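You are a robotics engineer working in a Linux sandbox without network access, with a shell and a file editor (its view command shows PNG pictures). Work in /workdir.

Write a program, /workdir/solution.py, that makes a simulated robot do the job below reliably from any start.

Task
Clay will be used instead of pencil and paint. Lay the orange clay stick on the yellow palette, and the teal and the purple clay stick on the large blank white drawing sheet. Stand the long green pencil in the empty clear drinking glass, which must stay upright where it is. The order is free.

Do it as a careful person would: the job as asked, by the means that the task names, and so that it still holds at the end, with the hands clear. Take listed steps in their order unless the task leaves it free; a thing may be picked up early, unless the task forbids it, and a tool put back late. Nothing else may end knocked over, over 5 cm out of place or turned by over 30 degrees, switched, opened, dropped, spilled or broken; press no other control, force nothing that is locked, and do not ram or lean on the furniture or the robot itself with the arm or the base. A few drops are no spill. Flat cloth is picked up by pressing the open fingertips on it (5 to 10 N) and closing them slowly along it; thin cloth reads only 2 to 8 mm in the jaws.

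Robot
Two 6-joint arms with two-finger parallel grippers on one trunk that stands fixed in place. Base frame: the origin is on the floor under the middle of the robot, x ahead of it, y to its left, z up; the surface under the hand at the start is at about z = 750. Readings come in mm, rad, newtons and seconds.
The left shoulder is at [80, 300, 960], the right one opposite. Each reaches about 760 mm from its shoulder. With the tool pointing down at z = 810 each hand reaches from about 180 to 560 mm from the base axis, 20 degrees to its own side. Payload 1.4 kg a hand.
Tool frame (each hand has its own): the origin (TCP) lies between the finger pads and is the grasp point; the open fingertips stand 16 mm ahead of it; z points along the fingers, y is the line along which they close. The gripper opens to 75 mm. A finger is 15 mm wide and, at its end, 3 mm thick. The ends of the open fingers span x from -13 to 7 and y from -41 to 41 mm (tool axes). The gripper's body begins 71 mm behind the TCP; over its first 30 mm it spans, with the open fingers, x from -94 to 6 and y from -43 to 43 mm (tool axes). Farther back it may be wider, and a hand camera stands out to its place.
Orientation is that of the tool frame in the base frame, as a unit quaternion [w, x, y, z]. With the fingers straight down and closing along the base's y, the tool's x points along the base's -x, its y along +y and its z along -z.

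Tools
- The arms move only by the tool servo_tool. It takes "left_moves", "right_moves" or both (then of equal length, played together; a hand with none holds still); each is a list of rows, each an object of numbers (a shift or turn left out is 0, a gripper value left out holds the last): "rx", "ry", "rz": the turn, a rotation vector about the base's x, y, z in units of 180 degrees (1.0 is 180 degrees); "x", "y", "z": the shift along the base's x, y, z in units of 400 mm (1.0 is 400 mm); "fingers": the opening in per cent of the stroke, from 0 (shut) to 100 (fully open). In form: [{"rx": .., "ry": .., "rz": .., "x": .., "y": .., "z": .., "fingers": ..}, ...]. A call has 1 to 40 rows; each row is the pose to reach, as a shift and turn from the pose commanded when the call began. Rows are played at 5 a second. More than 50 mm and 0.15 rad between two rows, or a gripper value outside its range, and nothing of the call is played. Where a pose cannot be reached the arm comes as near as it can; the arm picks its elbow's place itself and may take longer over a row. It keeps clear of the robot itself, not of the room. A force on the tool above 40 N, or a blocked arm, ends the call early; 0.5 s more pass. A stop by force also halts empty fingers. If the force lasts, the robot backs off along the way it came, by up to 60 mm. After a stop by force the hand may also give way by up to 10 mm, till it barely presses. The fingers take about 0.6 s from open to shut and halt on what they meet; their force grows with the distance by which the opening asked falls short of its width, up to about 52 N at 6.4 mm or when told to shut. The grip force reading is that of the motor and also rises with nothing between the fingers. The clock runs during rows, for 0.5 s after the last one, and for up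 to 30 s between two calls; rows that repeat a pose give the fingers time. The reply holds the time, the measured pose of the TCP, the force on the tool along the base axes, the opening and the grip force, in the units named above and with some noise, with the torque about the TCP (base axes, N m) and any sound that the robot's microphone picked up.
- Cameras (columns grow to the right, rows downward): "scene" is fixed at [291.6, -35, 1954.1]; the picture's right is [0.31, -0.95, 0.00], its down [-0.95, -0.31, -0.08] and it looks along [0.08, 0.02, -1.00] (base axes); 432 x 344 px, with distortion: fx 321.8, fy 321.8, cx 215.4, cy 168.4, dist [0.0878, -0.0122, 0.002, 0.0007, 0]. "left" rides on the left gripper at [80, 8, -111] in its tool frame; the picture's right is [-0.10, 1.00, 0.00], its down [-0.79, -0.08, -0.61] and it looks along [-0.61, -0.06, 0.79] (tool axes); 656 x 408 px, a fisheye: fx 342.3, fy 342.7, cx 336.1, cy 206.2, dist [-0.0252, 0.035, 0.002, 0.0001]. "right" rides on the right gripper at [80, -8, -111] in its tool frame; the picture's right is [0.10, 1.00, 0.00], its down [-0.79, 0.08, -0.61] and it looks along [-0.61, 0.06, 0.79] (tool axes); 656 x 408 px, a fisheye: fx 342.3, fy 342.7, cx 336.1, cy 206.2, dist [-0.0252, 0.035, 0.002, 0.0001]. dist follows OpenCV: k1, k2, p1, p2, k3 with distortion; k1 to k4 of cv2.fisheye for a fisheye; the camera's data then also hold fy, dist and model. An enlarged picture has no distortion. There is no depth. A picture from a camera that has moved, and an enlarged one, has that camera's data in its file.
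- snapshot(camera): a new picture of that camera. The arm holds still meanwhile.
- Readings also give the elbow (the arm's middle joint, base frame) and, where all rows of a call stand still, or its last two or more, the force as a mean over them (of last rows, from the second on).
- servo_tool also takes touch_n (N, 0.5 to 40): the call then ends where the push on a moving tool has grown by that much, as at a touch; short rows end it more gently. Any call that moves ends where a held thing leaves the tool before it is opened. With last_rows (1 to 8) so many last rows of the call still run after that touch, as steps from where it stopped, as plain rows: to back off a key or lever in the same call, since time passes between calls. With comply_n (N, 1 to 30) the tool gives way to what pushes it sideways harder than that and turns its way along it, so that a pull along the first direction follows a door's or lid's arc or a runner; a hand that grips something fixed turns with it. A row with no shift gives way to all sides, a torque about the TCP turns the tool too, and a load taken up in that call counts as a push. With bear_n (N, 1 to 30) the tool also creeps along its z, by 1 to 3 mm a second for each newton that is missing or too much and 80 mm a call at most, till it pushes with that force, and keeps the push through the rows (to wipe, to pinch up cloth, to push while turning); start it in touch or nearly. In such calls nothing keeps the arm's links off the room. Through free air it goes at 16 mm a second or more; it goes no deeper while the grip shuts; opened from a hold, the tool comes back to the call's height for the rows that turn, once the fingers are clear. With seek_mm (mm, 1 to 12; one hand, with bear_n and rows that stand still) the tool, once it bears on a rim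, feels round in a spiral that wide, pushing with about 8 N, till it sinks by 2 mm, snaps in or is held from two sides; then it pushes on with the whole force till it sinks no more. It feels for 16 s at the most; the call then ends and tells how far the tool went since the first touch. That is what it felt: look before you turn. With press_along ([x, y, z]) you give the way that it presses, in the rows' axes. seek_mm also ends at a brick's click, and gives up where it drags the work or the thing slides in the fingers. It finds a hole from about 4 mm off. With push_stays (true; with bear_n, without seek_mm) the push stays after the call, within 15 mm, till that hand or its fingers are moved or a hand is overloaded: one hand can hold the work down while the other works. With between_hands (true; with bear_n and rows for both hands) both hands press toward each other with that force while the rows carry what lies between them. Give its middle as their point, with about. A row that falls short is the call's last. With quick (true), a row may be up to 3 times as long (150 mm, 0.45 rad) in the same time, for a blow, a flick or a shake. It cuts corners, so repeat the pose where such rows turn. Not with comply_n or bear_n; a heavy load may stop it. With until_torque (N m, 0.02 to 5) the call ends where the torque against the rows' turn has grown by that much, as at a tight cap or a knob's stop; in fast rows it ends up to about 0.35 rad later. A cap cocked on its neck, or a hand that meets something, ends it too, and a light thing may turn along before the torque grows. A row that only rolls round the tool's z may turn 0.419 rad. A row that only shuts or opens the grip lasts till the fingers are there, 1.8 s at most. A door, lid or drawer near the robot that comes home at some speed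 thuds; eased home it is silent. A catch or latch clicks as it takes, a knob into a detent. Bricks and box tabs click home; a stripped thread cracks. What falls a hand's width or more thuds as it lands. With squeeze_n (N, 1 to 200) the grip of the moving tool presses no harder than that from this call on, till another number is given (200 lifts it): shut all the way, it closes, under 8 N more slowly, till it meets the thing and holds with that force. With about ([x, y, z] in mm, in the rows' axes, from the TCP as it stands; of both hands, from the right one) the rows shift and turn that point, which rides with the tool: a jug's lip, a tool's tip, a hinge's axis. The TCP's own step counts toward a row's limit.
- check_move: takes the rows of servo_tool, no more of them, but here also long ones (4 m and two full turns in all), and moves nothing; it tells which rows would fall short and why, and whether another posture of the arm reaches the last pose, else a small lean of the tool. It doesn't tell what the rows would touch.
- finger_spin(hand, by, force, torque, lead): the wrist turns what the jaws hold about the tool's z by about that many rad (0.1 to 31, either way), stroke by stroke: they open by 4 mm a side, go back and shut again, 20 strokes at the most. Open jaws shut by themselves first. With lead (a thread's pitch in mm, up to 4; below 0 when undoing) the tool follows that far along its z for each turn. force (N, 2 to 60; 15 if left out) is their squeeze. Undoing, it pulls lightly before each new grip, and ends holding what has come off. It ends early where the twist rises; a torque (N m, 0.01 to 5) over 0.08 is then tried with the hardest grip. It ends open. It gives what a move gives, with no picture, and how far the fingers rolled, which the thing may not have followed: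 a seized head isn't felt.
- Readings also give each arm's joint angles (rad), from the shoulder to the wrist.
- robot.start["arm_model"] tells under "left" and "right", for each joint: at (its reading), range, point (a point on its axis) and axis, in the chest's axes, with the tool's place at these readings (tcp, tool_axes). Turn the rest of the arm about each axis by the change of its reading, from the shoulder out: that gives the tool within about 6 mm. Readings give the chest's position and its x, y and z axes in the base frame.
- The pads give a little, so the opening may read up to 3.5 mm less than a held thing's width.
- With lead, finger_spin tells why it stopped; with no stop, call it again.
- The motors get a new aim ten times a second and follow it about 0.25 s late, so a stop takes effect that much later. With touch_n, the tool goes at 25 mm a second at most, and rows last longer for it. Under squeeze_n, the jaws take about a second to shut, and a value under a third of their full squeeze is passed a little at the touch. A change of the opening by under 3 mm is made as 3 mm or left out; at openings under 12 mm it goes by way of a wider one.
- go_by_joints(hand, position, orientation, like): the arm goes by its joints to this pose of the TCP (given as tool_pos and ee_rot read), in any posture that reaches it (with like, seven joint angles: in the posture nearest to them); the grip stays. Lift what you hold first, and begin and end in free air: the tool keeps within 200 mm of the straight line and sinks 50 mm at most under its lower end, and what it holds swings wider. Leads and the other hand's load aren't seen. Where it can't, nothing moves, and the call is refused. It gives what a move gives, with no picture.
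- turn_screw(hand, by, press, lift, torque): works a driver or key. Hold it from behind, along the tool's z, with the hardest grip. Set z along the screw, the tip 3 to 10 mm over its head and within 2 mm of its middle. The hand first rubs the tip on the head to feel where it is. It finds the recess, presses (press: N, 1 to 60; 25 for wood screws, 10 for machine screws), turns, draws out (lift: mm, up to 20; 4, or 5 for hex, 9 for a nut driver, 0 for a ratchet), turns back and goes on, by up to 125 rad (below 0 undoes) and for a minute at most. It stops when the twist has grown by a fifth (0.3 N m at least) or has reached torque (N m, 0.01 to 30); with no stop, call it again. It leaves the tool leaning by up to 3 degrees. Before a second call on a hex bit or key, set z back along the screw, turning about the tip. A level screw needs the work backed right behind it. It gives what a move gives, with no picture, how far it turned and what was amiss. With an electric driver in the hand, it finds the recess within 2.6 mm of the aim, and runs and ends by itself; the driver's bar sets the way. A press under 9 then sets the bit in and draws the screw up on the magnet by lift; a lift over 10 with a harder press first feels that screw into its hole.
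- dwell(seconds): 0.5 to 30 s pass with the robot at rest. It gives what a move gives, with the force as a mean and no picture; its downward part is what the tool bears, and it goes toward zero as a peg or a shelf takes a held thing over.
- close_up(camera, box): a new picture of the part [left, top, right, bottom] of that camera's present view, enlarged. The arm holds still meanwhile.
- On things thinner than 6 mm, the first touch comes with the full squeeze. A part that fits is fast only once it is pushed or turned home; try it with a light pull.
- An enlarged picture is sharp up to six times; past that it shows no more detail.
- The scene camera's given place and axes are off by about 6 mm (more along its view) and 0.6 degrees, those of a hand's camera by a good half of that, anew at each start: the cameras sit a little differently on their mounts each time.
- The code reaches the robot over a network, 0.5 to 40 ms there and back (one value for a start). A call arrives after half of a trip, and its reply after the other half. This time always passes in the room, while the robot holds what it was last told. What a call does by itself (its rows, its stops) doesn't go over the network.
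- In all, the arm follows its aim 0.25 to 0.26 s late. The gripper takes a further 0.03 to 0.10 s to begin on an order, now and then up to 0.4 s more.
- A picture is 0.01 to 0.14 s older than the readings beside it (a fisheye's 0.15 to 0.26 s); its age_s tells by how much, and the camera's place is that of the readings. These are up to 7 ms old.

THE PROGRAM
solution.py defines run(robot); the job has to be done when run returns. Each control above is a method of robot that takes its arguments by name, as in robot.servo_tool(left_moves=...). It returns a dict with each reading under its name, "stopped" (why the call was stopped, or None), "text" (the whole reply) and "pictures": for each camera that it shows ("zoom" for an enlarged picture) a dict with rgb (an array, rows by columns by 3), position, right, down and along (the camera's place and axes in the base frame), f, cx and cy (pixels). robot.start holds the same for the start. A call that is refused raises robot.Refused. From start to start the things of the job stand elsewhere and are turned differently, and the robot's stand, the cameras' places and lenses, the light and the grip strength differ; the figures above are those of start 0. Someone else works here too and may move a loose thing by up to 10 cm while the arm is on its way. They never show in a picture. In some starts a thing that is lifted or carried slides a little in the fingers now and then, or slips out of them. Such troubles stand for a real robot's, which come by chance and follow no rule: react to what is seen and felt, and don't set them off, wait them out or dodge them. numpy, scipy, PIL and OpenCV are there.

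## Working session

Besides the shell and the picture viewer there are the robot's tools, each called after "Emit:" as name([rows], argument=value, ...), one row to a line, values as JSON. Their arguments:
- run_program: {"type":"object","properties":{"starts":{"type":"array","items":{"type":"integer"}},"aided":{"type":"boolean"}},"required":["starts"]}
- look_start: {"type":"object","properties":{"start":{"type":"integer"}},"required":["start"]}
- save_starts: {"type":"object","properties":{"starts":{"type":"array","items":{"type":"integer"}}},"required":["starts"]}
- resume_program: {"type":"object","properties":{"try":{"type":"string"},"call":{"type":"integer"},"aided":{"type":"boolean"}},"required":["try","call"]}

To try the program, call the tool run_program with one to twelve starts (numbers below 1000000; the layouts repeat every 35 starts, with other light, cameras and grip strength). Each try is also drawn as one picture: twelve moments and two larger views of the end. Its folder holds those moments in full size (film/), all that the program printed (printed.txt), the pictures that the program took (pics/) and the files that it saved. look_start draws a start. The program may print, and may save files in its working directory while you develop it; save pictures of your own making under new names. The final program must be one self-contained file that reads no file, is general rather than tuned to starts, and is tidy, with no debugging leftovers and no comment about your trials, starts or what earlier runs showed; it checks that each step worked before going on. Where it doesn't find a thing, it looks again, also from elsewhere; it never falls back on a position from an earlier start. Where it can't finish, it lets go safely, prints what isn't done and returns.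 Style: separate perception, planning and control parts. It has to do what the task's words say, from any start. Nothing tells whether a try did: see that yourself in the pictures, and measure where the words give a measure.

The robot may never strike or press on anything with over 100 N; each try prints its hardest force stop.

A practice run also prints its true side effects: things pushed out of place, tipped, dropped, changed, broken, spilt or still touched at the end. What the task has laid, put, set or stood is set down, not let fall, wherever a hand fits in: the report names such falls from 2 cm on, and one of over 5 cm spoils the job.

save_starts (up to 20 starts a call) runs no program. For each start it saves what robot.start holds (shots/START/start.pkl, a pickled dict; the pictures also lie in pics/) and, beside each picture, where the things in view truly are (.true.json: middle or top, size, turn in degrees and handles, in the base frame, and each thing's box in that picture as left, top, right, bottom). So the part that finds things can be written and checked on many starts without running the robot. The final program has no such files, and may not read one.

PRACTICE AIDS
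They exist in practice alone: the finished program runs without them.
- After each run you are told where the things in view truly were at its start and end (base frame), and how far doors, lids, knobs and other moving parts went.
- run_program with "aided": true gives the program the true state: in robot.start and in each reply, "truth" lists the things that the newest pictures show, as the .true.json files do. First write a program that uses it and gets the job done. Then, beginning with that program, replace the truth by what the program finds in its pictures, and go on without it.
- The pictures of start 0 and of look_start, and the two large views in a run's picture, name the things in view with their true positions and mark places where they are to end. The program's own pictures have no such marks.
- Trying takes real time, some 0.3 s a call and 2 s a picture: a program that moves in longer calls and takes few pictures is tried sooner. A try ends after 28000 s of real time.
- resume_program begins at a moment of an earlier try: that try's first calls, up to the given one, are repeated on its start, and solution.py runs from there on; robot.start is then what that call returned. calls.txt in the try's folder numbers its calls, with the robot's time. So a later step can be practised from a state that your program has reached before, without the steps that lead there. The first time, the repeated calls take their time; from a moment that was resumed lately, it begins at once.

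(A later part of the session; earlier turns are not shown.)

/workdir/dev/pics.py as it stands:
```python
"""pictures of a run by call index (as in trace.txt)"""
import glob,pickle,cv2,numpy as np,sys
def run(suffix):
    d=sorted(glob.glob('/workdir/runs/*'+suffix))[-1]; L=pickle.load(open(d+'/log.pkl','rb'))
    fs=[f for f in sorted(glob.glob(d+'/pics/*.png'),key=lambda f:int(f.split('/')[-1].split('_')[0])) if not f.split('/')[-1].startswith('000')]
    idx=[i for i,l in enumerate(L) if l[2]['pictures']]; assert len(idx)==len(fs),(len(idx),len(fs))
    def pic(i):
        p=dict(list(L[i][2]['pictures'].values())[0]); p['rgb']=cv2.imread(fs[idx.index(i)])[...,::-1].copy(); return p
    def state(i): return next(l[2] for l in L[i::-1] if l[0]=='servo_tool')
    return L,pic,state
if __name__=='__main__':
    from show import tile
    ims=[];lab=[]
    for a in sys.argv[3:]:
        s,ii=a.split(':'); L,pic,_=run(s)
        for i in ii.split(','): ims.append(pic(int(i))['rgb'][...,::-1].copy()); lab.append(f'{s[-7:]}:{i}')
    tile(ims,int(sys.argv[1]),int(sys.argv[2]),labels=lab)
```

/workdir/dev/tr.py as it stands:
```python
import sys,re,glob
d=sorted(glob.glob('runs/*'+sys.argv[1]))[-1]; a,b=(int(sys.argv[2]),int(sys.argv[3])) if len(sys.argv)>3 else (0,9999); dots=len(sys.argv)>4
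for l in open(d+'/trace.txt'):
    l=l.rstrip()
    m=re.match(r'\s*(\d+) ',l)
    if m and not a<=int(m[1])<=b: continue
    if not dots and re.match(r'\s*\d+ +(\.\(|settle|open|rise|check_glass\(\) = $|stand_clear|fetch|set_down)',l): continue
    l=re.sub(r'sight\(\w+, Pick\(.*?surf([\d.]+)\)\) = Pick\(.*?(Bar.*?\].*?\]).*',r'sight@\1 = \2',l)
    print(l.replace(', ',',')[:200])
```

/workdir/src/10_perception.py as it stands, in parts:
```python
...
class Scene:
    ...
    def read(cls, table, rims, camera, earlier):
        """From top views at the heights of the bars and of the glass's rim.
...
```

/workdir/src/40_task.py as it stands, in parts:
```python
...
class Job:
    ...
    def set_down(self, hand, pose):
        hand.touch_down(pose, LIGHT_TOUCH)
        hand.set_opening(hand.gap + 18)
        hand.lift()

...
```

Emit:
run_program(starts=[125,137,136,141,131,112,118,79])

```text
start 125: the program ran to its end; ended at 238 s after 241 calls; force stops 0; side effects: none; picture: runs/013_start125/film.png
truly, at the start (base frame, mm): clay stick middle [509.0, -170.0, 755.0]; paint palette middle [325.0, -295.0, 756.0], turned 74.0 degrees; clay stick middle [622.0, 57.0, 755.0]; drawing sheet middle [445.0, 135.0, 750.0], its own corners [[621.0, 182.0, 750.0], [459.0, 316.0, 750.0], [270.0, 87.0, 750.0], [431.0, -47.0, 750.0]], 100% lying open; clay stick middle [552.0, 311.0, 755.0]; pencil middle [534.0, -16.0, 753.0], turned -163.0 degrees; water glass middle [624.0, -94.0, 816.0], turned -34.0 degrees; phone power button middle [309.0, -138.0, 754.0], slid to -0.0 (shut 0.0, open 1.0); mobile phone middle [340.0, -118.0, 754.0], turned 142.0 degrees; water jug middle [624.0, -370.0, 815.0], turned 175.0 degrees; phone volume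 button middle [285.0, -120.0, 754.0], slid to -0.0 (shut 0.0, open 1.0); modelling clay box middle [752.0, 266.0, 760.0], turned 140.0 degrees; paint box middle [736.0, -234.0, 758.0], turned 47.0 degrees; clay tray middle [752.0, 266.0, 754.0], slid to -0.0 (shut 0.0, open 150.0); pale paper sheet middle [792.0, 176.0, 750.0], its own corners [[971.0, 140.0, 750.0], [885.0, 332.0, 750.0], [614.0, 212.0, 750.0], [699.0, 20.0, 750.0]], 100% lying open; clay box flap middle [813.0, 215.0, 759.0], turned to 0.0 degrees (shut 0.0, open 170.0)
truly, at the end (base frame, mm): clay stick middle [344.0, -299.0, 767.0]; paint palette middle [323.0, -293.0, 756.0], turned 74.0 degrees; clay stick middle [440.0, 115.0, 755.0]; drawing sheet middle [457.0, 146.0, 750.0], its own corners [[634.0, 186.0, 751.0], [478.0, 326.0, 750.0], [280.0, 106.0, 750.0], [436.0, -35.0, 750.0]], 100% lying open; clay stick middle [506.0, 199.0, 755.0]; pencil middle [613.0, -82.0, 848.0], turned 146.0 degrees; water glass middle [624.0, -94.0, 816.0], turned -34.0 degrees; mobile phone middle [340.0, -118.0, 754.0], turned 142.0 degrees; water jug middle [624.0, -370.0, 815.0], turned 175.0 degrees
truly, parts that move: phone power button slides from 0 (shut) to 1 (open) mm: -0 at the start, -0 to -0 on the way, -0 at the end; phone volume button slides from 0 (shut) to 1 (open) mm: -0 at the start, -0 to -0 on the way, -0 at the end; clay tray slides from 0 (shut) to 150 (open) mm: -0 at the start, -0 to -0 on the way, -0 at the end; clay box flap turns from 0 (shut) to 170 (open) degrees: 0 at the start, 0 to 0 on the way, 0 at the end
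calls 241 real 415s

start 137: the program ran to its end; ended at 220 s after 196 calls; force stops 0; side effects: none; picture: runs/013_start137/film.png
truly, at the start (base frame, mm): clay stick middle [474.0, -205.0, 755.0]; paint palette middle [307.0, -361.0, 756.0], turned 164.0 degrees; clay stick middle [587.0, 21.0, 755.0]; drawing sheet middle [410.0, 99.0, 750.0], its own corners [[585.0, 147.0, 750.0], [423.0, 281.0, 750.0], [234.0, 52.0, 750.0], [396.0, -82.0, 750.0]], 100% lying open; clay stick middle [516.0, 276.0, 755.0]; pencil middle [471.0, -139.0, 753.0], turned 150.0 degrees; water glass middle [576.0, -115.0, 816.0], turned -44.0 degrees; mobile phone middle [305.0, -153.0, 754.0], turned 142.0 degrees; phone power button middle [273.0, -174.0, 754.0], slid to -0.0 (shut 0.0, open 1.0); water jug middle [589.0, -405.0, 815.0], turned 175.0 degrees; phone volume button middle [250.0, -155.0, 754.0], slid to -0.0 (shut 0.0, open 1.0); paint box middle [700.0, -269.0, 758.0], turned 47.0 degrees; modelling clay box middle [717.0, 231.0, 760.0], turned 140.0 degrees; clay tray middle [717.0, 230.0, 754.0], slid to -0.0 (shut 0.0, open 150.0); pale paper sheet middle [757.0, 141.0, 750.0], its own corners [[935.0, 105.0, 750.0], [850.0, 297.0, 750.0], [579.0, 176.0, 750.0], [664.0, -16.0, 750.0]], 100% lying open; clay box flap middle [778.0, 180.0, 759.0], turned to 0.0 degrees (shut 0.0, open 170.0)
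truly, at the end (base frame, mm): clay stick middle [328.0, -371.0, 767.0]; paint palette middle [307.0, -361.0, 756.0], turned 164.0 degrees; clay stick middle [404.0, 82.0, 755.0]; drawing sheet middle [417.0, 103.0, 750.0], its own corners [[594.0, 146.0, 750.0], [435.0, 284.0, 750.0], [240.0, 60.0, 750.0], [399.0, -78.0, 750.0]], 100% lying open; clay stick middle [453.0, 148.0, 755.0]; pencil middle [576.0, -116.0, 849.0], turned -48.0 degrees; water glass middle [576.0, -115.0, 816.0], turned -44.0 degrees; phone volume button middle [250.0, -155.0, 754.0], slid to -0.0 (shut 0.0, open 1.0); mobile phone middle [305.0, -153.0, 754.0], turned 142.0 degrees; water jug middle [589.0, -405.0, 815.0], turned 175.0 degrees
truly, parts that move: phone power button slides from 0 (shut) to 1 (open) mm: -0 at the start, -0 to -0 on the way, -0 at the end; phone volume button slides from 0 (shut) to 1 (open) mm: -0 at the start, -0 to -0 on the way, -0 at the end; clay tray slides from 0 (shut) to 150 (open) mm: -0 at the start, -0 to -0 on the way, -0 at the end; clay box flap turns from 0 (shut) to 170 (open) degrees: 0 at the start, 0 to 0 on the way, 0 at the end
calls 196 real 402s

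start 136: the program ran to its end; ended at 293 s after 248 calls; force stops 0; side effects: none; picture: runs/013_start136/film.png
truly, at the start (base frame, mm): clay stick middle [439.0, -241.0, 755.0]; paint palette middle [295.0, -391.0, 756.0], turned 114.0 degrees; clay stick middle [552.0, -14.0, 755.0]; drawing sheet middle [374.0, 64.0, 750.0], its own corners [[550.0, 112.0, 750.0], [388.0, 245.0, 750.0], [199.0, 16.0, 750.0], [361.0, -117.0, 750.0]], 100% lying open; clay stick middle [481.0, 240.0, 755.0]; pencil middle [446.0, -87.0, 753.0], turned 39.0 degrees; water glass middle [492.0, -161.0, 816.0], turned 32.0 degrees; water jug middle [554.0, -440.0, 815.0], turned 175.0 degrees; mobile phone middle [269.0, -189.0, 754.0], turned 142.0 degrees; phone power button middle [238.0, -209.0, 754.0], slid to -0.0 (shut 0.0, open 1.0); phone volume button middle [215.0, -190.0, 754.0], slid to -0.0 (shut 0.0, open 1.0); paint box middle [665.0, -304.0, 758.0], turned 47.0 degrees; modelling clay box middle [681.0, 195.0, 760.0], turned 140.0 degrees; clay tray middle [682.0, 195.0, 754.0], slid to -0.0 (shut 0.0, open 150.0); clay box flap middle [743.0, 144.0, 759.0], turned to 0.0 degrees (shut 0.0, open 170.0); art brush middle [767.0, -329.0, 755.0], turned 47.0 degrees
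truly, at the end (base frame, mm): clay stick middle [304.0, -383.0, 767.0]; paint palette middle [294.0, -391.0, 756.0], turned 115.0 degrees; clay stick middle [380.0, 76.0, 755.0]; drawing sheet middle [374.0, 67.0, 750.0], its own corners [[548.0, 119.0, 750.0], [383.0, 248.0, 750.0], [200.0, 15.0, 750.0], [365.0, -115.0, 750.0]], 100% lying open; clay stick middle [422.0, 129.0, 755.0]; pencil middle [502.0, -146.0, 848.0], turned -130.0 degrees; water glass middle [492.0, -161.0, 816.0], turned 32.0 degrees; phone volume button middle [215.0, -190.0, 754.0], slid to -0.0 (shut 0.0, open 1.0); mobile phone middle [269.0, -189.0, 754.0], turned 142.0 degrees; water jug middle [554.0, -440.0, 815.0], turned 175.0 degrees
truly, parts that move: phone power button slides from 0 (shut) to 1 (open) mm: -0 at the start, -0 to -0 on the way, -0 at the end; phone volume button slides from 0 (shut) to 1 (open) mm: -0 at the start, -0 to -0 on the way, -0 at the end; clay tray slides from 0 (shut) to 150 (open) mm: -0 at the start, -0 to -0 on the way, -0 at the end; clay box flap turns from 0 (shut) to 170 (open) degrees: 0 at the start, 0 to 0 on the way, 0 at the end
Looking again, as there is no clear way.
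calls 248 real 472s

start 141: the program ran to its end; ended at 212 s after 193 calls; force stops 0; side effects: none; picture: runs/013_start141/film.png
truly, at the start (base frame, mm): clay stick middle [530.0, 190.0, 755.0]; paint palette middle [472.0, -65.0, 756.0], turned 22.0 degrees; clay stick middle [450.0, 430.0, 755.0]; drawing sheet middle [269.0, 360.0, 750.0], its own corners [[360.0, 518.0, 750.0], [151.0, 498.0, 750.0], [179.0, 202.0, 750.0], [388.0, 222.0, 750.0]], 100% lying open; clay stick middle [220.0, 560.0, 755.0]; pencil middle [375.0, 179.0, 753.0], turned 3.0 degrees; water glass middle [509.0, 247.0, 816.0], turned -10.0 degrees; mobile phone middle [374.0, 107.0, 754.0], turned -173.0 degrees; phone power button middle [366.0, 71.0, 754.0], slid to -0.0 (shut 0.0, open 1.0); phone volume button middle [336.0, 67.0, 754.0], slid to -0.0 (shut 0.0, open 1.0); sketch book middle [480.0, -592.0, 959.0], turned 92.0 degrees; sketch book middle [510.0, -598.0, 941.0], turned 90.0 degrees; paper sheet middle [566.0, 579.0, 751.0], its own corners [[685.0, 717.0, 750.0], [475.0, 737.0, 751.0], [449.0, 441.0, 755.0], [657.0, 421.0, 750.0]], 100% lying open; paper sheet middle [630.0, 555.0, 750.0], its own corners [[754.0, 688.0, 750.0], [546.0, 717.0, 751.0], [505.0, 423.0, 750.0], [713.0, 394.0, 750.0]], 100% lying open; pale paper sheet middle [486.0, 635.0, 750.0], its own corners [[637.0, 736.0, 750.0], [441.0, 811.0, 750.0], [334.0, 534.0, 750.0], [530.0, 458.0, 750.0]], 100% lying open; paint box middle [735.0, 305.0, 758.0], turned 92.0 degrees
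truly, at the end (base frame, mm): clay stick middle [465.0, -93.0, 767.0]; paint palette middle [472.0, -65.0, 756.0], turned 22.0 degrees; clay stick middle [289.0, 323.0, 755.0]; drawing sheet middle [268.0, 364.0, 750.0], its own corners [[359.0, 522.0, 750.0], [150.0, 502.0, 750.0], [178.0, 207.0, 750.0], [387.0, 227.0, 750.0]], 100% lying open; clay stick middle [276.0, 425.0, 755.0]; pencil middle [518.0, 258.0, 846.0], turned -146.0 degrees; water glass middle [509.0, 247.0, 816.0], turned -10.0 degrees; mobile phone middle [374.0, 107.0, 754.0], turned -173.0 degrees
truly, parts that move: phone power button slides from 0 (shut) to 1 (open) mm: -0 at the start, -0 to -0 on the way, -0 at the end; phone volume button slides from 0 (shut) to 1 (open) mm: -0 at the start, -0 to -0 on the way, -0 at the end; clay tray slides from 0 (shut) to 150 (open) mm: -0 at the start, -0 to -0 on the way, -0 at the end; clay box flap turns from 0 (shut) to 170 (open) degrees: 0 at the start, 0 to 0 on the way, 0 at the end
calls 193 real 367s

start 131: the program ran to its end; ended at 253 s after 245 calls; force stops 0; side effects: none; picture: runs/013_start131/film.png
truly, at the start (base frame, mm): clay stick middle [509.0, -170.0, 755.0]; paint palette middle [272.0, -290.0, 756.0], turned -44.0 degrees; clay stick middle [622.0, 57.0, 755.0]; drawing sheet middle [445.0, 135.0, 750.0], its own corners [[621.0, 182.0, 750.0], [459.0, 316.0, 750.0], [270.0, 87.0, 750.0], [431.0, -47.0, 750.0]], 100% lying open; clay stick middle [552.0, 311.0, 755.0]; pencil middle [537.0, -53.0, 753.0], turned -122.0 degrees; water glass middle [591.0, -137.0, 816.0], turned 34.0 degrees; phone power button middle [309.0, -138.0, 754.0], slid to -0.0 (shut 0.0, open 1.0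); mobile phone middle [340.0, -118.0, 754.0], turned 142.0 degrees; water jug middle [624.0, -370.0, 815.0], turned 175.0 degrees; phone volume button middle [285.0, -120.0, 754.0], slid to -0.0 (shut 0.0, open 1.0); modelling clay box middle [752.0, 266.0, 760.0], turned 140.0 degrees; paint box middle [736.0, -234.0, 758.0], turned 47.0 degrees; clay tray middle [752.0, 266.0, 754.0], slid to -0.0 (shut 0.0, open 150.0); pale paper sheet middle [792.0, 176.0, 750.0], its own corners [[971.0, 140.0, 750.0], [885.0, 332.0, 750.0], [614.0, 212.0, 750.0], [699.0, 20.0, 750.0]], 100% lying open; clay box flap middle [813.0, 215.0, 759.0], turned to 0.0 degrees (shut 0.0, open 170.0)
truly, at the end (base frame, mm): clay stick middle [264.0, -284.0, 767.0]; paint palette middle [271.0, -290.0, 756.0], turned -44.0 degrees; clay stick middle [435.0, 107.0, 755.0]; drawing sheet middle [439.0, 121.0, 750.0], its own corners [[611.0, 180.0, 750.0], [440.0, 303.0, 750.0], [267.0, 62.0, 750.0], [437.0, -61.0, 750.0]], 100% lying open; clay stick middle [472.0, 179.0, 755.0]; pencil middle [586.0, -123.0, 847.0], turned 113.0 degrees; water glass middle [591.0, -137.0, 816.0], turned 34.0 degrees; mobile phone middle [340.0, -118.0, 754.0], turned 142.0 degrees
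truly, parts that move: phone power button slides from 0 (shut) to 1 (open) mm: -0 at the start, -0 to -0 on the way, -0 at the end; phone volume button slides from 0 (shut) to 1 (open) mm: -0 at the start, -0 to -0 on the way, -0 at the end; clay tray slides from 0 (shut) to 150 (open) mm: -0 at the start, -0 to -0 on the way, -0 at the end; clay box flap turns from 0 (shut) to 170 (open) degrees: 0 at the start, 0 to 0 on the way, 0 at the end
calls 245 real 410s

start 112: the program ran to its end; ended at 602 s after 417 calls; force stops 0; side effects: palette was pushed out of place; palette was dropped, not set down; picture: runs/013_start112/film.png
truly, at the start (base frame, mm): clay stick middle [474.0, -205.0, 755.0]; paint palette middle [275.0, -358.0, 756.0], turned 77.0 degrees; clay stick middle [587.0, 21.0, 755.0]; drawing sheet middle [410.0, 99.0, 750.0], its own corners [[585.0, 147.0, 750.0], [423.0, 281.0, 750.0], [234.0, 52.0, 750.0], [396.0, -82.0, 750.0]], 100% lying open; clay stick middle [516.0, 276.0, 755.0]; pencil middle [494.0, -53.0, 753.0], turned -123.0 degrees; water glass middle [614.0, -122.0, 816.0], turned 15.0 degrees; mobile phone middle [305.0, -153.0, 754.0], turned 142.0 degrees; phone power button middle [273.0, -174.0, 754.0], slid to -0.0 (shut 0.0, open 1.0); water jug middle [589.0, -405.0, 815.0], turned 175.0 degrees; phone volume button middle [250.0, -155.0, 754.0], slid to -0.0 (shut 0.0, open 1.0); paint box middle [700.0, -269.0, 758.0], turned 47.0 degrees; modelling clay box middle [717.0, 231.0, 760.0], turned 140.0 degrees; clay tray middle [717.0, 230.0, 754.0], slid to -0.0 (shut 0.0, open 150.0); pale paper sheet middle [757.0, 141.0, 750.0], its own corners [[935.0, 105.0, 750.0], [850.0, 297.0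, 750.0], [579.0, 176.0, 750.0], [664.0, -16.0, 750.0]], 100% lying open; clay box flap middle [778.0, 180.0, 759.0], turned to 0.0 degrees (shut 0.0, open 170.0)
truly, at the end (base frame, mm): clay stick middle [303.0, -260.0, 776.0]; paint palette middle [337.0, -270.0, 761.0], turned -62.0 degrees; clay stick middle [405.0, 80.0, 756.0]; drawing sheet middle [409.0, 90.0, 750.0], its own corners [[580.0, 151.0, 750.0], [409.0, 272.0, 750.0], [238.0, 29.0, 750.0], [409.0, -92.0, 750.0]], 100% lying open; clay stick middle [442.0, 144.0, 755.0]; pencil middle [599.0, -119.0, 847.0], turned 176.0 degrees; water glass middle [614.0, -122.0, 816.0], turned 15.0 degrees; mobile phone middle [305.0, -153.0, 754.0], turned 142.0 degrees; water jug middle [589.0, -405.0, 815.0], turned 175.0 degrees
truly, parts that move: phone power button slides from 0 (shut) to 1 (open) mm: -0 at the start, -0 to -0 on the way, -0 at the end; phone volume button slides from 0 (shut) to 1 (open) mm: -0 at the start, -0 to -0 on the way, -0 at the end; clay tray slides from 0 (shut) to 150 (open) mm: -0 at the start, -0 to -0 on the way, -0 at the end; clay box flap turns from 0 (shut) to 170 (open) degrees: 0 at the start, 0 to 0 on the way, 0 at the end
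Looking again, as things round the orange clay stick are not where they were.
Looking again, as things round the orange clay stick are not where they were.
Looking again, as things round the pencil are not where they were.
Looking again, as things round the pencil are not where they were.
Looking again, as things round the pencil are not where they were.
calls 417 real 1156s

start 118: the program ran to its end; ended at 451 s after 424 calls; force stops 0; side effects: none; picture: runs/013_start118/film.png
truly, at the start (base frame, mm): clay stick middle [509.0, -170.0, 755.0]; paint palette middle [344.0, -329.0, 756.0], turned -34.0 degrees; clay stick middle [622.0, 57.0, 755.0]; drawing sheet middle [445.0, 135.0, 750.0], its own corners [[621.0, 182.0, 750.0], [459.0, 316.0, 750.0], [270.0, 87.0, 750.0], [431.0, -47.0, 750.0]], 100% lying open; clay stick middle [552.0, 311.0, 755.0]; pencil middle [542.0, -57.0, 753.0], turned -155.0 degrees; water glass middle [648.0, -94.0, 816.0], turned -58.0 degrees; mobile phone middle [340.0, -118.0, 754.0], turned 142.0 degrees; water jug middle [624.0, -370.0, 815.0], turned 175.0 degrees; phone volume button middle [285.0, -120.0, 754.0], slid to -0.0 (shut 0.0, open 1.0); modelling clay box middle [752.0, 266.0, 760.0], turned 140.0 degrees; paint box middle [736.0, -234.0, 758.0], turned 47.0 degrees; clay tray middle [752.0, 266.0, 754.0], slid to -0.0 (shut 0.0, open 150.0); pale paper sheet middle [792.0, 176.0, 750.0], its own corners [[971.0, 140.0, 750.0], [885.0, 332.0, 750.0], [614.0, 212.0, 750.0], [699.0, 20.0, 750.0]], 100% lying open; clay box flap middle [813.0, 215.0, 759.0], turned to 0.0 degrees (shut 0.0, open 170.0)
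truly, at the end (base frame, mm): clay stick middle [344.0, -330.0, 767.0]; paint palette middle [344.0, -329.0, 756.0], turned -34.0 degrees; clay stick middle [453.0, 143.0, 755.0]; drawing sheet middle [446.0, 137.0, 750.0], its own corners [[623.0, 181.0, 750.0], [463.0, 318.0, 750.0], [270.0, 92.0, 750.0], [429.0, -45.0, 750.0]], 100% lying open; clay stick middle [502.0, 198.0, 755.0]; pencil middle [637.0, -106.0, 848.0], turned -138.0 degrees; water glass middle [648.0, -94.0, 816.0], turned -58.0 degrees; phone volume button middle [285.0, -120.0, 754.0], slid to -0.0 (shut 0.0, open 1.0); mobile phone middle [340.0, -118.0, 754.0], turned 142.0 degrees; water jug middle [624.0, -370.0, 815.0], turned 175.0 degrees
truly, parts that move: phone volume button slides from 0 (shut) to 1 (open) mm: -0 at the start, -0 to -0 on the way, -0 at the end; clay tray slides from 0 (shut) to 150 (open) mm: -0 at the start, -0 to -0 on the way, -0 at the end; clay box flap turns from 0 (shut) to 170 (open) degrees: 0 at the start, 0 to 0 on the way, 0 at the end; phone power button slides from 0 (shut) to 1 (open) mm: -0 at the start, -0 to -0 on the way, -0 at the end
Looking again, as the fingers did not get hold of it.
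Looking again, as there is no clear way.
Looking again, as there is no clear way.
Looking again, as there is no clear way.
Looking again, as there is no clear way.
Looking again, as things round the pencil are not where they were.
Looking again, as things round the pencil are not where they were.
calls 424 real 700s

start 79: the program ran to its end; ended at 230 s after 228 calls; force stops 0; side effects: none; picture: runs/013_start79/film.png
truly, at the start (base frame, mm): clay stick middle [509.0, -170.0, 755.0]; paint palette middle [370.0, -309.0, 756.0], turned -119.0 degrees; clay stick middle [622.0, 57.0, 755.0]; drawing sheet middle [445.0, 135.0, 750.0], its own corners [[621.0, 182.0, 750.0], [459.0, 316.0, 750.0], [270.0, 87.0, 750.0], [431.0, -47.0, 750.0]], 100% lying open; clay stick middle [552.0, 311.0, 755.0]; pencil middle [494.0, -59.0, 753.0], turned -145.0 degrees; water glass middle [604.0, -85.0, 816.0], turned 78.0 degrees; phone power button middle [309.0, -138.0, 754.0], slid to -0.0 (shut 0.0, open 1.0); mobile phone middle [340.0, -118.0, 754.0], turned 142.0 degrees; water jug middle [624.0, -370.0, 815.0], turned 175.0 degrees; phone volume button middle [285.0, -120.0, 754.0], slid to -0.0 (shut 0.0, open 1.0); paint box middle [736.0, -234.0, 758.0], turned 47.0 degrees; modelling clay box middle [752.0, 266.0, 760.0], turned 140.0 degrees; clay tray middle [752.0, 266.0, 754.0], slid to -0.0 (shut 0.0, open 150.0); pale paper sheet middle [792.0, 176.0, 750.0], its own corners [[971.0, 140.0, 750.0], [885.0, 332.0, 750.0], [614.0, 212.0, 750.0], [699.0, 20.0, 750.0]], 100% lying open; clay box flap middle [813.0, 215.0, 759.0], turned to 0.0 degrees (shut 0.0, open 170.0)
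truly, at the end (base frame, mm): clay stick middle [373.0, -285.0, 767.0]; paint palette middle [373.0, -306.0, 756.0], turned -119.0 degrees; clay stick middle [454.0, 130.0, 756.0]; drawing sheet middle [445.0, 126.0, 750.0], its own corners [[618.0, 180.0, 750.0], [451.0, 307.0, 750.0], [271.0, 71.0, 750.0], [439.0, -56.0, 750.0]], 100% lying open; clay stick middle [490.0, 194.0, 755.0]; pencil middle [589.0, -93.0, 848.0], turned -141.0 degrees; water glass middle [604.0, -85.0, 816.0], turned 78.0 degrees; mobile phone middle [340.0, -118.0, 754.0], turned 142.0 degrees; water jug middle [624.0, -370.0, 815.0], turned 175.0 degrees
truly, parts that move: phone power button slides from 0 (shut) to 1 (open) mm: -0 at the start, -0 to -0 on the way, -0 at the end; phone volume button slides from 0 (shut) to 1 (open) mm: -0 at the start, -0 to -0 on the way, -0 at the end; clay tray slides from 0 (shut) to 150 (open) mm: -0 at the start, -0 to -0 on the way, -0 at the end; clay box flap turns from 0 (shut) to 170 (open) degrees: 0 at the start, 0 to 0 on the way, 0 at the end
calls 228 real 369s
```

```bash
cd /workdir; python dev/tr.py 013_start112 90 330 | cut -c1-190 | grep -v "survey()\|check_glass\|find_end\|= 0$\|overlook\|TopView\|search_for_sheet" | head -75
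```

```text
 90   touch_down(P[291.8,-351.5,779.1]tilt12,2.0)
105    = -11.3
121  =  te[586.0,22.0] pu[441.0,146.0] gr[493.0,-50.0] pa[289.0,-365.0] sh[406.0,96.0] V[611.2,-120.0] V[567.5,-411.8] stands=False
121 choose() = Pick(teal,left,cost3.9,c66,Bar[585.5,21.6,755.0][0.76,-0.64,-0.0],s-20 p32 r0 y14 m13 surf750.0)
122  travel(left,P[529.4,54.5,838.6]tilt32)
123  sight@750.0 = Bar[589.1,23.0,753.5][0.77,-0.64,0.0]
127  sight@748.5 = Bar[587.7,25.8,752.4][0.78,-0.63,0.0]
128  touch_down(P[564.6,41.9,764.7]tilt32,4.5)
136   = 0.7
136  sight@748.1 = Bar[588.1,25.0,753.8][0.78,-0.63,0.0]
137  recalibrate([2.3,3.1,-1.2]) =
141  grip(Bar[-17.5,0.0,25.4][-0.85,0.0,0.53]) =  gap 18.8 F 3.2
145 lay_stick(left)
145  travel(left,P[375.3,99.8,799.3]tilt32)
148   touch_down(P[375.3,99.8,767.3]tilt32,2.0)
157    = -1.2
173  =  te[406.0,84.0] pu[444.0,148.0] gr[496.0,-47.0] pa[292.0,-361.0] sh[410.0,95.0] V[612.5,-117.5] V[569.9,-408.7] stands=False
173 choose() = Pick(green,right,cost42.6,c69,Bar[495.6,-47.4,755.0][0.54,0.84,0.0],s-62 p40 r0 y0 m13 surf750.0)
173 search_for_bar(orange)
208  =  or[411.0,-362.0] te[406.0,84.0] pu[444.0,148.0] gr[496.0,-47.0] pa[292.0,-361.0] sh[410.0,95.0] V[612.5,-117.5] V[570.0,-408.7] stands=False
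208 choose() = Pick(orange,right,cost2.5,c40,Bar[410.8,-362.4,755.0][0.05,1.0,0.0],s8 p-24 r0 y0 m13 surf750.0)
209  travel(right,P[412.5,-324.2,845.9]tilt24)
210  sight(right,Pick(orange,right,cost2.5,c40,Bar[410.8,-362.4,755.0][0.05,1.0,0.0],s8 p-24 r0 y0 m13 surf750.0)) =
211  !! things round the orange clay stick are not where they were
224  =  te[406.0,84.0] pu[444.0,148.0] gr[496.0,-47.0] pa[292.0,-361.0] sh[410.0,95.0] V[612.5,-117.5] V[569.6,-408.9] stands=False
224 choose() = Pick(green,right,cost42.6,c69,Bar[495.6,-47.4,755.0][0.54,0.84,0.0],s-62 p40 r0 y0 m13 surf750.0)
224 search_for_bar(orange)
251  =  or[411.0,30.0] te[406.0,84.0] pu[444.0,148.0] gr[496.0,-47.0] pa[292.0,-361.0] sh[412.0,97.0] V[612.5,-117.5] V[569.5,-409.0] stands=False
251 choose() = Pick(orange,right,cost3.9,c82,Bar[410.9,30.4,755.0][0.82,-0.57,-0.0],s15 p0 r0 y-14 m13 surf750.0)
252  travel(right,P[421.3,24.1,848.0]tilt0)
253  sight(right,Pick(orange,right,cost3.9,c82,Bar[410.9,30.4,755.0][0.82,-0.57,-0.0],s15 p0 r0 y-14 m13 surf750.0)) =
254  !! things round the orange clay stick are not where they were
267  =  te[406.0,84.0] pu[444.0,148.0] gr[496.0,-47.0] pa[292.0,-361.0] sh[410.0,95.0] V[612.5,-117.5] V[569.6,-408.9] stands=False
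267 choose() = Pick(green,right,cost42.6,c69,Bar[495.6,-47.4,755.0][0.54,0.84,0.0],s-62 p40 r0 y0 m13 surf750.0)
268  travel(right,P[432.7,-144.7,832.4]tilt40)
269  sight(right,Pick(green,right,cost42.6,c69,Bar[495.6,-47.4,755.0][0.54,0.84,0.0],s-62 p40 r0 y0 m13 surf750.0)) =
270  !! things round the pencil are not where they were
283  =  te[406.0,84.0] pu[444.0,148.0] gr[496.0,-47.0] pa[292.0,-361.0] sh[412.0,97.0] V[612.5,-117.5] V[569.6,-409.1] stands=False
283 choose() = Pick(green,right,cost42.6,c69,Bar[495.6,-47.4,755.0][0.54,0.84,0.0],s-62 p40 r0 y0 m13 surf750.0)
284  travel(right,P[432.7,-144.7,832.4]tilt40)
285  sight(right,Pick(green,right,cost42.6,c69,Bar[495.6,-47.4,755.0][0.54,0.84,0.0],s-62 p40 r0 y0 m13 surf750.0)) =
286  !! things round the pencil are not where they were
299  =  te[406.0,84.0] pu[444.0,148.0] gr[496.0,-47.0] pa[292.0,-361.0] sh[412.0,97.0] V[612.5,-117.5] V[569.6,-409.1] stands=False
299 choose() = Pick(green,right,cost44.1,c64,Bar[495.6,-47.4,755.0][0.54,0.84,0.0],s-62 p32 r0 y0 m13 surf750.0)
300  travel(right,P[437.6,-137.3,838.6]tilt32)
301  sight(right,Pick(green,right,cost44.1,c64,Bar[495.6,-47.4,755.0][0.54,0.84,0.0],s-62 p32 r0 y0 m13 surf750.0)) =
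302  !! things round the pencil are not where they were
315  =  te[406.0,84.0] pu[444.0,148.0] gr[496.0,-47.0] pa[292.0,-361.0] sh[412.0,97.0] V[612.5,-117.5] V[569.7,-409.0] stands=False
315 choose() = Pick(green,right,cost48.1,c64,Bar[495.6,-47.4,755.0][0.54,0.84,0.0],s-62 p32 r0 y0 m13 surf750.0)
316  travel(right,P[437.5,-137.2,838.6]tilt32)
317  sight@750.0 = Bar[502.8,-45.0,753.9][0.52,0.85,0.0]
322  sight@750.4 = Bar[496.0,-43.5,754.4][0.53,0.85,0.0]
323  touch_down(P[459.0,-102.8,768.2]tilt32,4.5)
```

View /workdir/runs/013_start112/film.png

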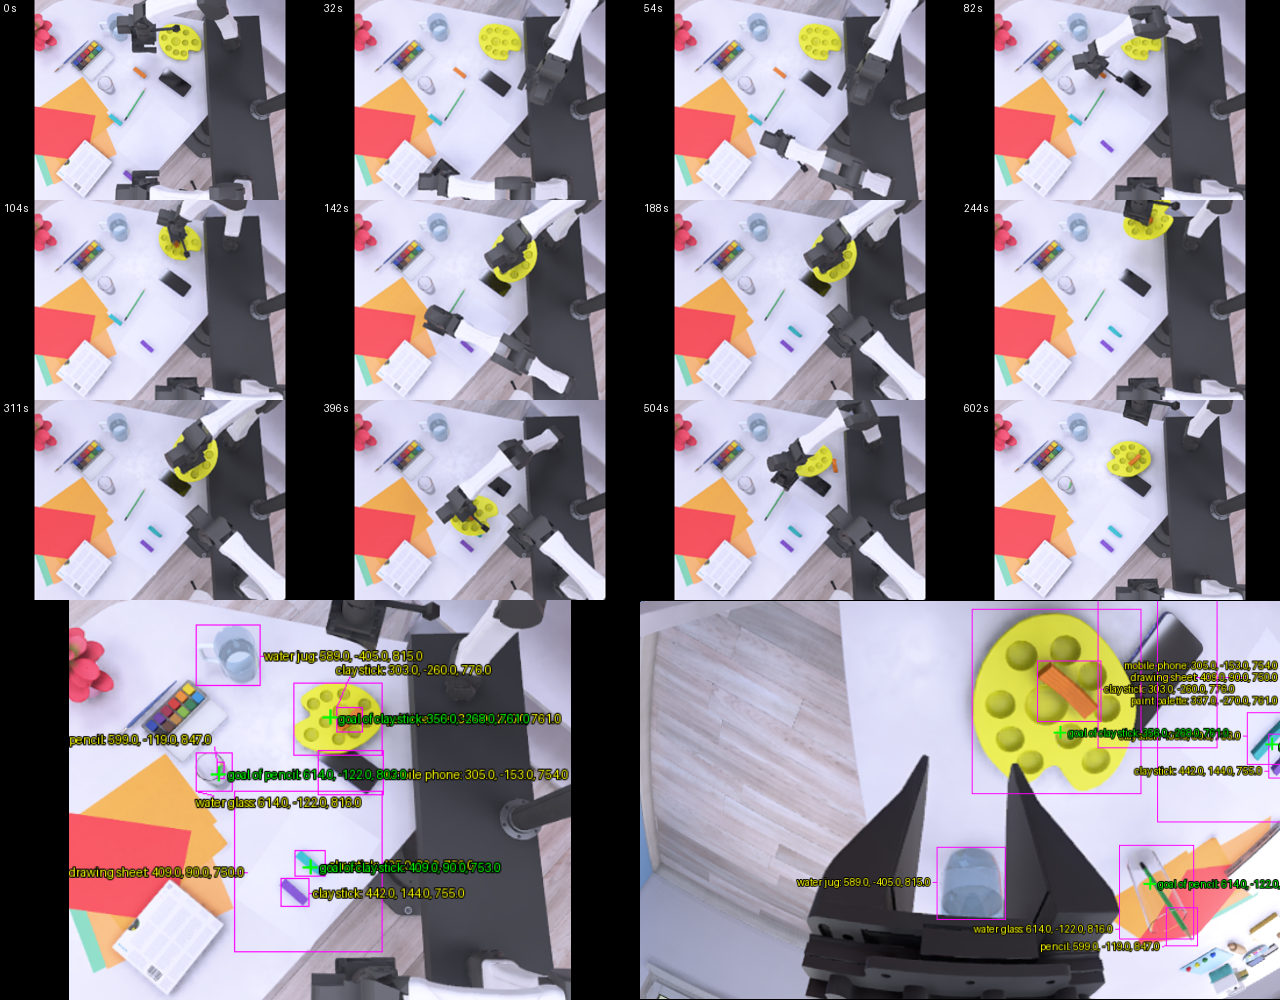

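```bash
cd /workdir && python dev/tr.py 013_start112 70 112 d | cut -c1-150 | tail -48; python dev/pics.py 3 340 013_start112:88,210; grep -h -A14 "lay_stick" runs/01[123]*/trace.txt >/dev/null; python - <<'E'
import glob,re
for f in sorted(glob.glob('runs/01[123]*/trace.txt')):
    L=open(f).read().split('\n'); o=[]
    for i,l in enumerate(L):
        if 'set_down(' in l:
            z=re.search(r'P\[[^,]*,[^,]*, ([\d.]+)\]tilt(\d+)',l)
            r=next(x for x in L[i+1:] if re.match(r'\s*\d+\s+= -?[\d.]+ *$',x)); o.append(f"z{z[1]} t{z[2]}:{r.split('=')[1].strip()}")
    print(f[5:18],o)
E
```

```text
 74   .(P[468.4,-200.6,770.8]tilt12,8.0) =  err[0.4,-0.3,0.1] at z770.9 F[-1.9,0.3,1.8] gap 45.1
 75   .(P[468.8,-200.6,767.9]tilt12,8.0) =  err[-0.2,-0.3,-0.2] at z767.7 F[-1.0,0.0,1.3] gap 45.1
 76   .(P[468.7,-200.6,764.7]tilt12,8.0) =  err[0.1,0.0,2.1] at z766.8 F[-3.4,-0.4,3.5] gap 44.8
 77   .(P[468.8,-200.6,763.8]tilt12,8.0) =  err[0.1,-0.1,3.0] at z766.8 F[-1.2,-0.4,4.2] gap 44.8
 78   .(P[468.9,-200.7,771.9]tilt12,8.0) =  err[0.0,0.2,-4.7] at z767.2 F[3.9,1.4,2.1] gap 45.1
 79   = 0.2
 79  sight@749.7 = Bar[472.2,-203.0,755.3][0.77,-0.64,0.0]
 80  recalibrate([0.4,-0.5,0.3]) =
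 80  rise_to(767.8)
 80   .(P[468.9,-200.5,769.2]tilt12,8.0) =  err[0.0,-0.2,-2.0] at z767.2 F[-0.2,0.3,1.4] gap 45.1
 81   .(P[468.9,-200.7,769.2]tilt12,8.0) =  err[0.0,0.0,-1.9] at z767.3 F[-1.8,0.1,-0.1] gap 45.1
 82   .(P[468.9,-200.7,769.3]tilt12,8.0) =  err[-0.3,0.0,-1.9] at z767.4 F[-0.3,0.2,-0.4] gap 45.1
 83   .(P[468.6,-200.7,769.4]tilt12,8.0) =  err[-0.4,-0.1,-1.9] at z767.5 F[2.0,0.4,-1.8] gap 45.1
 84  grip(Bar[-1.6,0.0,12.7][0.98,0.0,-0.21]) =  gap 18.8 F 3.8
 86  settle(P[464.7,-201.1,807.7]tilt11,7)
 86   .(P[464.7,-201.1,807.7]tilt11,8.0) =  err[-2.6,-0.8,-6.2] at z801.5 F[-0.4,-0.7,-2.6] gap 18.8
 87 lay_stick(right)
 87  travel(right,P[291.8,-351.5,811.1]tilt12)
 87   .(path->P[291.8,-351.5,811.1]tilt12) =  err[3.8,1.4,6.5] at z817.6 F[2.6,2.1,-1.4] gap 18.8
 88   = 0
 89  check_glass() =
 90  set_down(right,P[291.8,-351.5,779.1]tilt12)
 90   touch_down(P[291.8,-351.5,779.1]tilt12,2.0)
 90    settle(P[291.8,-351.5,789.1]tilt12,3.5)
 90     .(P[291.8,-351.5,789.1]tilt12,8.0) =  err[1.5,-1.2,3.6] at z792.7 F[0.3,1.1,1.2] gap 18.8
 91     .(P[291.8,-351.5,789.1]tilt12,8.0) =  err[-3.8,0.9,-2.5] at z786.6 F[-2.4,1.2,-0.7] gap 18.8
 92     .(P[291.8,-351.5,789.1]tilt12,8.0) =  err[-0.4,-0.2,-0.9] at z788.2 F[-2.1,0.0,-1.2] gap 18.8
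 93    .(P[291.6,-351.6,785.2]tilt12,8.0) =  err[1.5,-0.7,2.5] at z787.7 F[-3.2,1.1,1.7] gap 18.8
 94    .(P[293.1,-352.3,784.7]tilt12,8.0) =  err[1.8,-0.1,0.2] at z784.9 F[-1.7,0.9,2.9] gap 18.8
 95    .(P[293.4,-352.0,781.9]tilt12,8.0) =  err[1.4,-0.5,0.5] at z782.4 F[0.2,-0.2,2.4] gap 18.8
 96    .(P[293.3,-352.0,779.4]tilt12,8.0) =  err[-0.1,0.1,0.0] at z779.4 F[0.4,-0.7,0.6] gap 18.8
 97    .(P[292.5,-351.7,776.4]tilt12,8.0) =  err[1.2,0.1,1.8] at z778.2 F[0.8,0.0,2.7] gap 18.8
 98    .(P[293.7,-351.6,775.2]tilt12,8.0) =  err[0.1,-0.8,1.3] at z776.5 F[-0.1,0.1,6.2] gap 18.8
 99    .(P[292.8,-352.0,773.5]tilt12,8.0) =  err[0.9,-0.1,1.3] at z774.8 F[0.7,-0.1,7.8] gap 18.5
100    .(P[292.8,-351.8,771.8]tilt12,8.0) =  err[0.9,-0.4,0.8] at z772.6 F[-1.1,0.6,7.8] gap 18.5
101    .(P[292.8,-351.9,769.6]tilt13,8.0) =  err[1.1,0.3,-0.3] at z769.3 F[1.1,-1.3,6.4] gap 18.5
102    .(P[292.9,-351.6,766.3]tilt13,8.0) =  err[1.1,-0.5,1.9] at z768.2 F[-0.9,0.8,8.4] gap 18.5
103    .(P[294.0,-352.1,765.2]tilt13,8.0) =  err[-0.1,-0.2,2.6] at z767.8 F[-2.4,0.5,16.3] gap 18.5
104    .(P[293.9,-352.3,772.3]tilt13,8.0) =  err[0.1,0.2,-4.2] at z768.1 F[-0.8,-0.4,8.3] gap 18.5
105    = -11.3
105   open(36.5) =  gap 26.6
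106   settle(P[293.7,-352.3,809.3]tilt13,7)
106    .(P[293.7,-352.3,809.3]tilt13,8.0) =  err[-10.6,2.9,-11.0] at z798.3 F[-0.8,1.0,-2.4] gap 26.6
107    .(P[293.7,-352.3,809.3]tilt13,8.0) =  err[1.0,0.1,-0.6] at z808.7 F[-0.5,-0.2,-2.4] gap 26.9
108 survey()
108  stand_clear(arr(242,3))
108   .(path->P[269.9,299.7,985.0]tilt0) =  err[-0.4,0.1,2.1] at z987.1 F[3.5,-1.2,1.9] gap 36.7
109   .(path->P[238.0,-411.6,985.0]tilt0) =  err[2.9,0.7,-0.4] at z984.6 F[-1.6,1.7,-2.0] gap 26.9
011_start104/ ['z766.0 t0:3.0', 'z779.1 t12:2.9', 'z766.8 t40:6.5']
011_start106/ ['z768.4 t12:2.6', 'z766.0 t0:2.3', 'z778.8 t40:3.3']
011_start57/t ['z768.4 t12:1.7', 'z779.1 t12:1.3', 'z767.1 t12:-0.4']
011_start70/t ['z767.1 t12:1.0', 'z767.3 t32:3.6', 'z778.8 t40:0.2']
011_start72/t ['z767.1 t12:1.3', 'z767.3 t32:5.7', 'z781.9 t24:1.0']
011_start76/t ['z767.1 t12:0.3', 'z767.3 t32:-1.3', 'z781.9 t24:-5.9', 'z771.9 t32:1.0']
011_start91/t ['z767.1 t12:2.3', 'z766.8 t40:8.3', 'z781.9 t24:-3.0']
011_start96/t ['z767.1 t12:1.3', 'z766.8 t40:7.5', 'z781.9 t24:-1.1']
012_start101/ ['z766.0 t0:2.6', 'z767.3 t32:10.0', 'z778.8 t40:1.4']
012_start102/ ['z767.1 t12:1.7', 'z779.5 t22:-3.1', 'z767.3 t32:3.9', 'z765.3 t24:0.2', 'z765.3 t24:-0.2']
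012_start107/ ['z767.1 t12:1.6', 'z767.3 t32:4.8', 'z781.9 t24:-0.8']
012_start139/ ['z766.0 t0:3.6', 'z779.1 t12:3.7', 'z766.8 t40:4.4']
012_start84/t ['z767.1 t12:0.6', 'z779.1 t12:-1.4', 'z767.3 t32:-0.4']
012_start86/t ['z767.1 t12:1.2', 'z779.1 t12:-1.4', 'z766.8 t40:5.2']
012_start89/t ['z767.1 t12:4.0', 'z779.1 t12:-0.9', 'z766.8 t40:4.1']
012_start90/t ['z767.1 t12:-0.0', 'z779.5 t22:-3.7', 'z767.3 t32:-2.5', 'z767.8 t22:0.0']
012_start92/t ['z768.4 t12:2.3', 'z779.1 t12:2.0', 'z766.0 t0:-1.6']
012_start93/t ['z767.1 t12:-0.0', 'z767.3 t32:0.0', 'z779.1 t12:0.3']
013_start112/ ['z767.1 t12:-0.2', 'z779.1 t12:-11.3', 'z767.3 t32:-1.2', 'z781.9 t24:6.6']
013_start118/ ['z767.1 t12:2.3', 'z779.1 t12:0.2', 'z767.3 t32:8.2', 'z772.1 t32:-0.2']
013_start125/ ['z767.1 t12:-0.3', 'z779.5 t22:-1.8', 'z767.3 t32:-1.5']
013_start131/ ['z767.1 t12:1.8', 'z767.3 t32:5.7', 'z781.9 t24:-1.6']
013_start136/ ['z766.0 t0:2.1', 'z767.5 t22:6.9', 'z778.8 t40:1.6']
013_start137/ ['z767.1 t12:2.0', 'z779.1 t12:-2.4', 'z767.3 t32:4.1']
013_start141/ ['z768.4 t12:1.3', 'z766.0 t0:0.7', 'z778.8 t40:3.1']
013_start79/t ['z767.1 t12:-0.4', 'z779.5 t22:1.9', 'z767.3 t32:1.1']
```

```bash
cd /workdir && python dev/tr.py 013_start118 95 424 | cut -c1-190 | grep -v "survey()\|check_glass\|find_end\|= 0$\|overlook\|TopView\|search_for_sheet" | head -84; python dev/tr.py 013_start136 | grep -B8 -A12 "no clear" | cut -c1-190 | grep -v "survey()\|check_glass\|find_end\|= 0$" | head -24
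```

```text
 96  grip(Bar[-0.7,0.0,12.5][0.98,0.0,-0.21]) =  gap 18.3 F 5.3
100 lay_stick(right)
100  travel(right,P[342.9,-330.3,811.1]tilt12)
103   touch_down(P[342.9,-330.3,779.1]tilt12,2.0)
110    = 0.2
120  =  or[349.0,-329.0] te[626.0,65.0] pu[501.0,206.0] gr[548.0,-48.0] pa[334.0,-337.0] sh[447.0,144.0] V[653.8,-85.0] V[613.9,-369.5] stands=False
120 choose() = Pick(teal,left,cost3.4,c74,Bar[626.3,64.7,755.0][0.77,-0.64,-0.0],s-20 p32 r0 y0 m13 surf750.0)
121  travel(left,P[575.8,106.3,838.6]tilt32)
122  sight@750.0 = Bar[637.4,33.5,760.3][0.76,-0.65,0.0]
132   =  te[626.0,65.0] or[349.0,-329.0] pu[501.0,206.0] gr[548.0,-49.0] pa[334.0,-337.0] sh[447.0,144.0] V[653.8,-85.0] V[614.0,-369.5] stands=False
132  recalibrate([11.4,-30.8,0.0]) =
132  travel(left,P[587.6,75.9,838.6]tilt32)
133  sight@750.0 = Bar[635.3,36.8,760.9][0.76,-0.65,0.0]
137  sight@755.9 = Bar[627.2,42.6,766.8][0.75,-0.66,0.0]
138  touch_down(P[605.8,61.3,779.0]tilt32,4.5)
149   = 5.9
149  sight@767.6 = Bar[624.3,48.2,773.1][0.76,-0.65,0.0]
150  recalibrate([-13.2,14.5,18.1]) =
151  grip(Bar[-12.6,0.0,22.3][-0.85,0.0,0.53])
153   !! the fingers did not get hold of it
153  !! the fingers did not get hold of it
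161  =  or[348.0,-345.0] te[624.0,48.0] pu[499.0,190.0] gr[546.0,-65.0] pa[333.0,-353.0] sh[445.0,126.0] V[652.5,-101.2] V[612.8,-386.6] stands=False
161 choose() = Pick(teal,left,cost3.6,c74,Bar[624.4,48.4,755.0][0.77,-0.64,-0.0],s-24 p32 r0 y0 m13 surf750.0)
162  travel(left,P[570.9,92.8,838.6]tilt32)
163  sight@750.0 = Bar[636.8,34.1,760.0][0.76,-0.65,0.0]
167  sight@755.0 = Bar[627.3,42.0,765.9][0.76,-0.65,0.0]
168  touch_down(P[602.8,63.2,778.2]tilt32,4.5)
179   = 9.3
179  sight@770.2 = Bar[622.4,48.5,773.3][0.76,-0.65,0.0]
181  sight@768.3 = Bar[621.2,53.8,773.4][0.77,-0.64,0.0]
182  touch_down(P[596.4,74.6,785.7]tilt32,4.5)
195   = -9.2
195  sight@759.2 = Bar[622.6,50.3,766.4][0.77,-0.64,0.0]
196  recalibrate([-1.7,2.0,11.4]) =
199  grip(Bar[-23.0,0.0,28.8][-0.85,0.0,0.53]) =  gap 17.6 F 3.8
203 lay_stick(left)
203  travel(left,P[423.7,161.6,799.3]tilt32)
206   touch_down(P[423.7,161.6,767.3]tilt32,2.0)
213    = 8.2
224  =  or[346.0,-343.0] te[453.0,137.0] pu[502.0,192.0] gr[545.0,-63.0] pa[330.0,-352.0] sh[444.0,131.0] V[651.2,-98.8] V[611.1,-384.2] stands=False
224 choose() = Pick(green,right,cost48.6,c75,Bar[544.6,-62.9,755.0][0.9,0.43,0.0],s-62 p32 r0 y0 m13 surf750.0)
225  travel(right,P[447.9,-108.5,838.6]tilt32)
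226  sight@750.0 = Bar[563.5,-40.8,755.0][0.93,0.38,0.0]
235   =  gr[545.0,-63.0] or[346.0,-343.0] te[453.0,137.0] pu[502.0,192.0] pa[331.0,-351.0] sh[444.0,131.0] V[651.2,-98.8] V[611.5,-385.1] stands=False
235  recalibrate([17.4,25.6,0.0]) =
235  travel(right,P[464.5,-81.1,838.6]tilt32)
236  sight@750.0 = Bar[557.4,-43.2,755.2][0.93,0.38,0.0]
240  sight@751.7 = Bar[551.9,-44.3,758.0][0.92,0.38,0.0]
241  touch_down(P[487.3,-71.0,771.8]tilt32,4.5)
250   = 0.3
250  sight@754.8 = Bar[546.3,-44.6,761.2][0.92,0.39,0.0]
254  sight@757.7 = Bar[546.1,-44.9,763.5][0.92,0.38,0.0]
255  touch_down(P[481.5,-71.8,777.3]tilt32,4.5)
266   = -5.2
266  sight@754.8 = Bar[546.1,-45.8,762.2][0.92,0.39,0.0]
267  recalibrate([-17.0,-6.0,7.2]) =
267  grip(Bar[-51.1,0.0,48.2][-0.85,0.0,0.53]) =  gap 6.6 F 37.4
271 stand_pencil(right)
271  aim_pencil(right)
272   travel(right)
272    !! there is no clear way
272   !! there is no clear way
272  !! there is no clear way
281  =  or[346.0,-323.0] te[454.0,156.0] pu[503.0,211.0] gr[270.0,-515.0] pa[331.0,-332.0] sh[445.0,151.0] V[651.2,-80.0] V[611.3,-364.7] stands=False
281 stand_pencil(right)
281  aim_pencil(right)
282   travel(right)
282    !! there is no clear way
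282   !! there is no clear way
282  !! there is no clear way
291  =  or[346.0,-323.0] te[454.0,156.0] pu[503.0,211.0] pa[331.0,-332.0] sh[445.0,151.0] V[651.2,-80.0] V[611.0,-364.5] stands=False
291 stand_pencil(right)
291  aim_pencil(right)
292   travel(right)
292    !! there is no clear way
292   !! there is no clear way
292  !! there is no clear way
301  =  or[346.0,-323.0] te[454.0,156.0] pu[503.0,211.0] gr[264.0,-507.0] pa[331.0,-332.0] sh[445.0,151.0] V[651.2,-80.0] V[611.6,-364.9] stands=False
301 put_back(right)
301  travel(right,P[482.5,-72.4,812.1]tilt32)
302   touch_down(P[482.5,-72.4,772.1]tilt32,2.0)
309    = -0.2
320  =  or[346.0,-323.0] te[454.0,156.0] pu[503.0,211.0] gr[541.0,-40.0] pa[331.0,-332.0] sh[445.0,151.0] V[651.2,-80.0] V[611.4,-364.5] stands=False
320 choose() = Pick(green,left,cost44.8,c58,Bar[541.4,-39.7,755.0][-0.91,-0.42,-0.0],s62 p0 r7 y0 m13 surf750.0)
173 choose() = Pick(green,left,cost42.8,c44,Bar[440.6,-77.4,755.0][-0.78,-0.63,-0.0],s62 p-12 r7 y0 m13 surf750.0)
174  travel(left,P[375.8,-117.1,848.2]tilt14)
175  sight@750.0 = Bar[437.5,-104.7,753.9][-0.74,-0.68,0.0]
182   =  gr[441.0,-77.0] or[301.0,-376.0] te[376.0,85.0] pu[417.0,137.0] pa[310.0,-377.0] sh[371.0,78.0] V[487.5,-150.0] V[527.3,-425.8] stands=False
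182  recalibrate([-0.7,-30.4,0.0]) =
182  travel(left,P[375.4,-148.5,848.2]tilt14)
182   !! there is no clear way
182  !! there is no clear way
187  =  gr[440.0,-108.0] or[300.0,-407.0] te[375.0,55.0] pu[417.0,107.0] pa[309.0,-408.0] sh[369.0,47.0] V[487.5,-181.2] V[526.8,-456.1] stands=False
187 choose() = Pick(green,right,cost46.1,c19,Bar[440.1,-107.7,755.0][0.78,0.63,0.0],s-62 p40 r0 y0 m13 surf750.0)
188  travel(right,P[349.9,-180.3,832.4]tilt40)
189  sight@750.0 = Bar[451.7,-77.9,755.3][0.79,0.61,0.0]
196   =  gr[440.0,-108.0] or[300.0,-407.0] te[375.0,55.0] pu[417.0,107.0] pa[309.0,-408.0] sh[369.0,47.0] V[487.5,-181.2] V[526.6,-456.1] stands=False
196  recalibrate([10.8,30.8,0.0]) =
196  travel(right,P[360.2,-148.9,832.4]tilt40)
197  sight@750.0 = Bar[450.7,-75.7,754.6][0.79,0.62,0.0]
```

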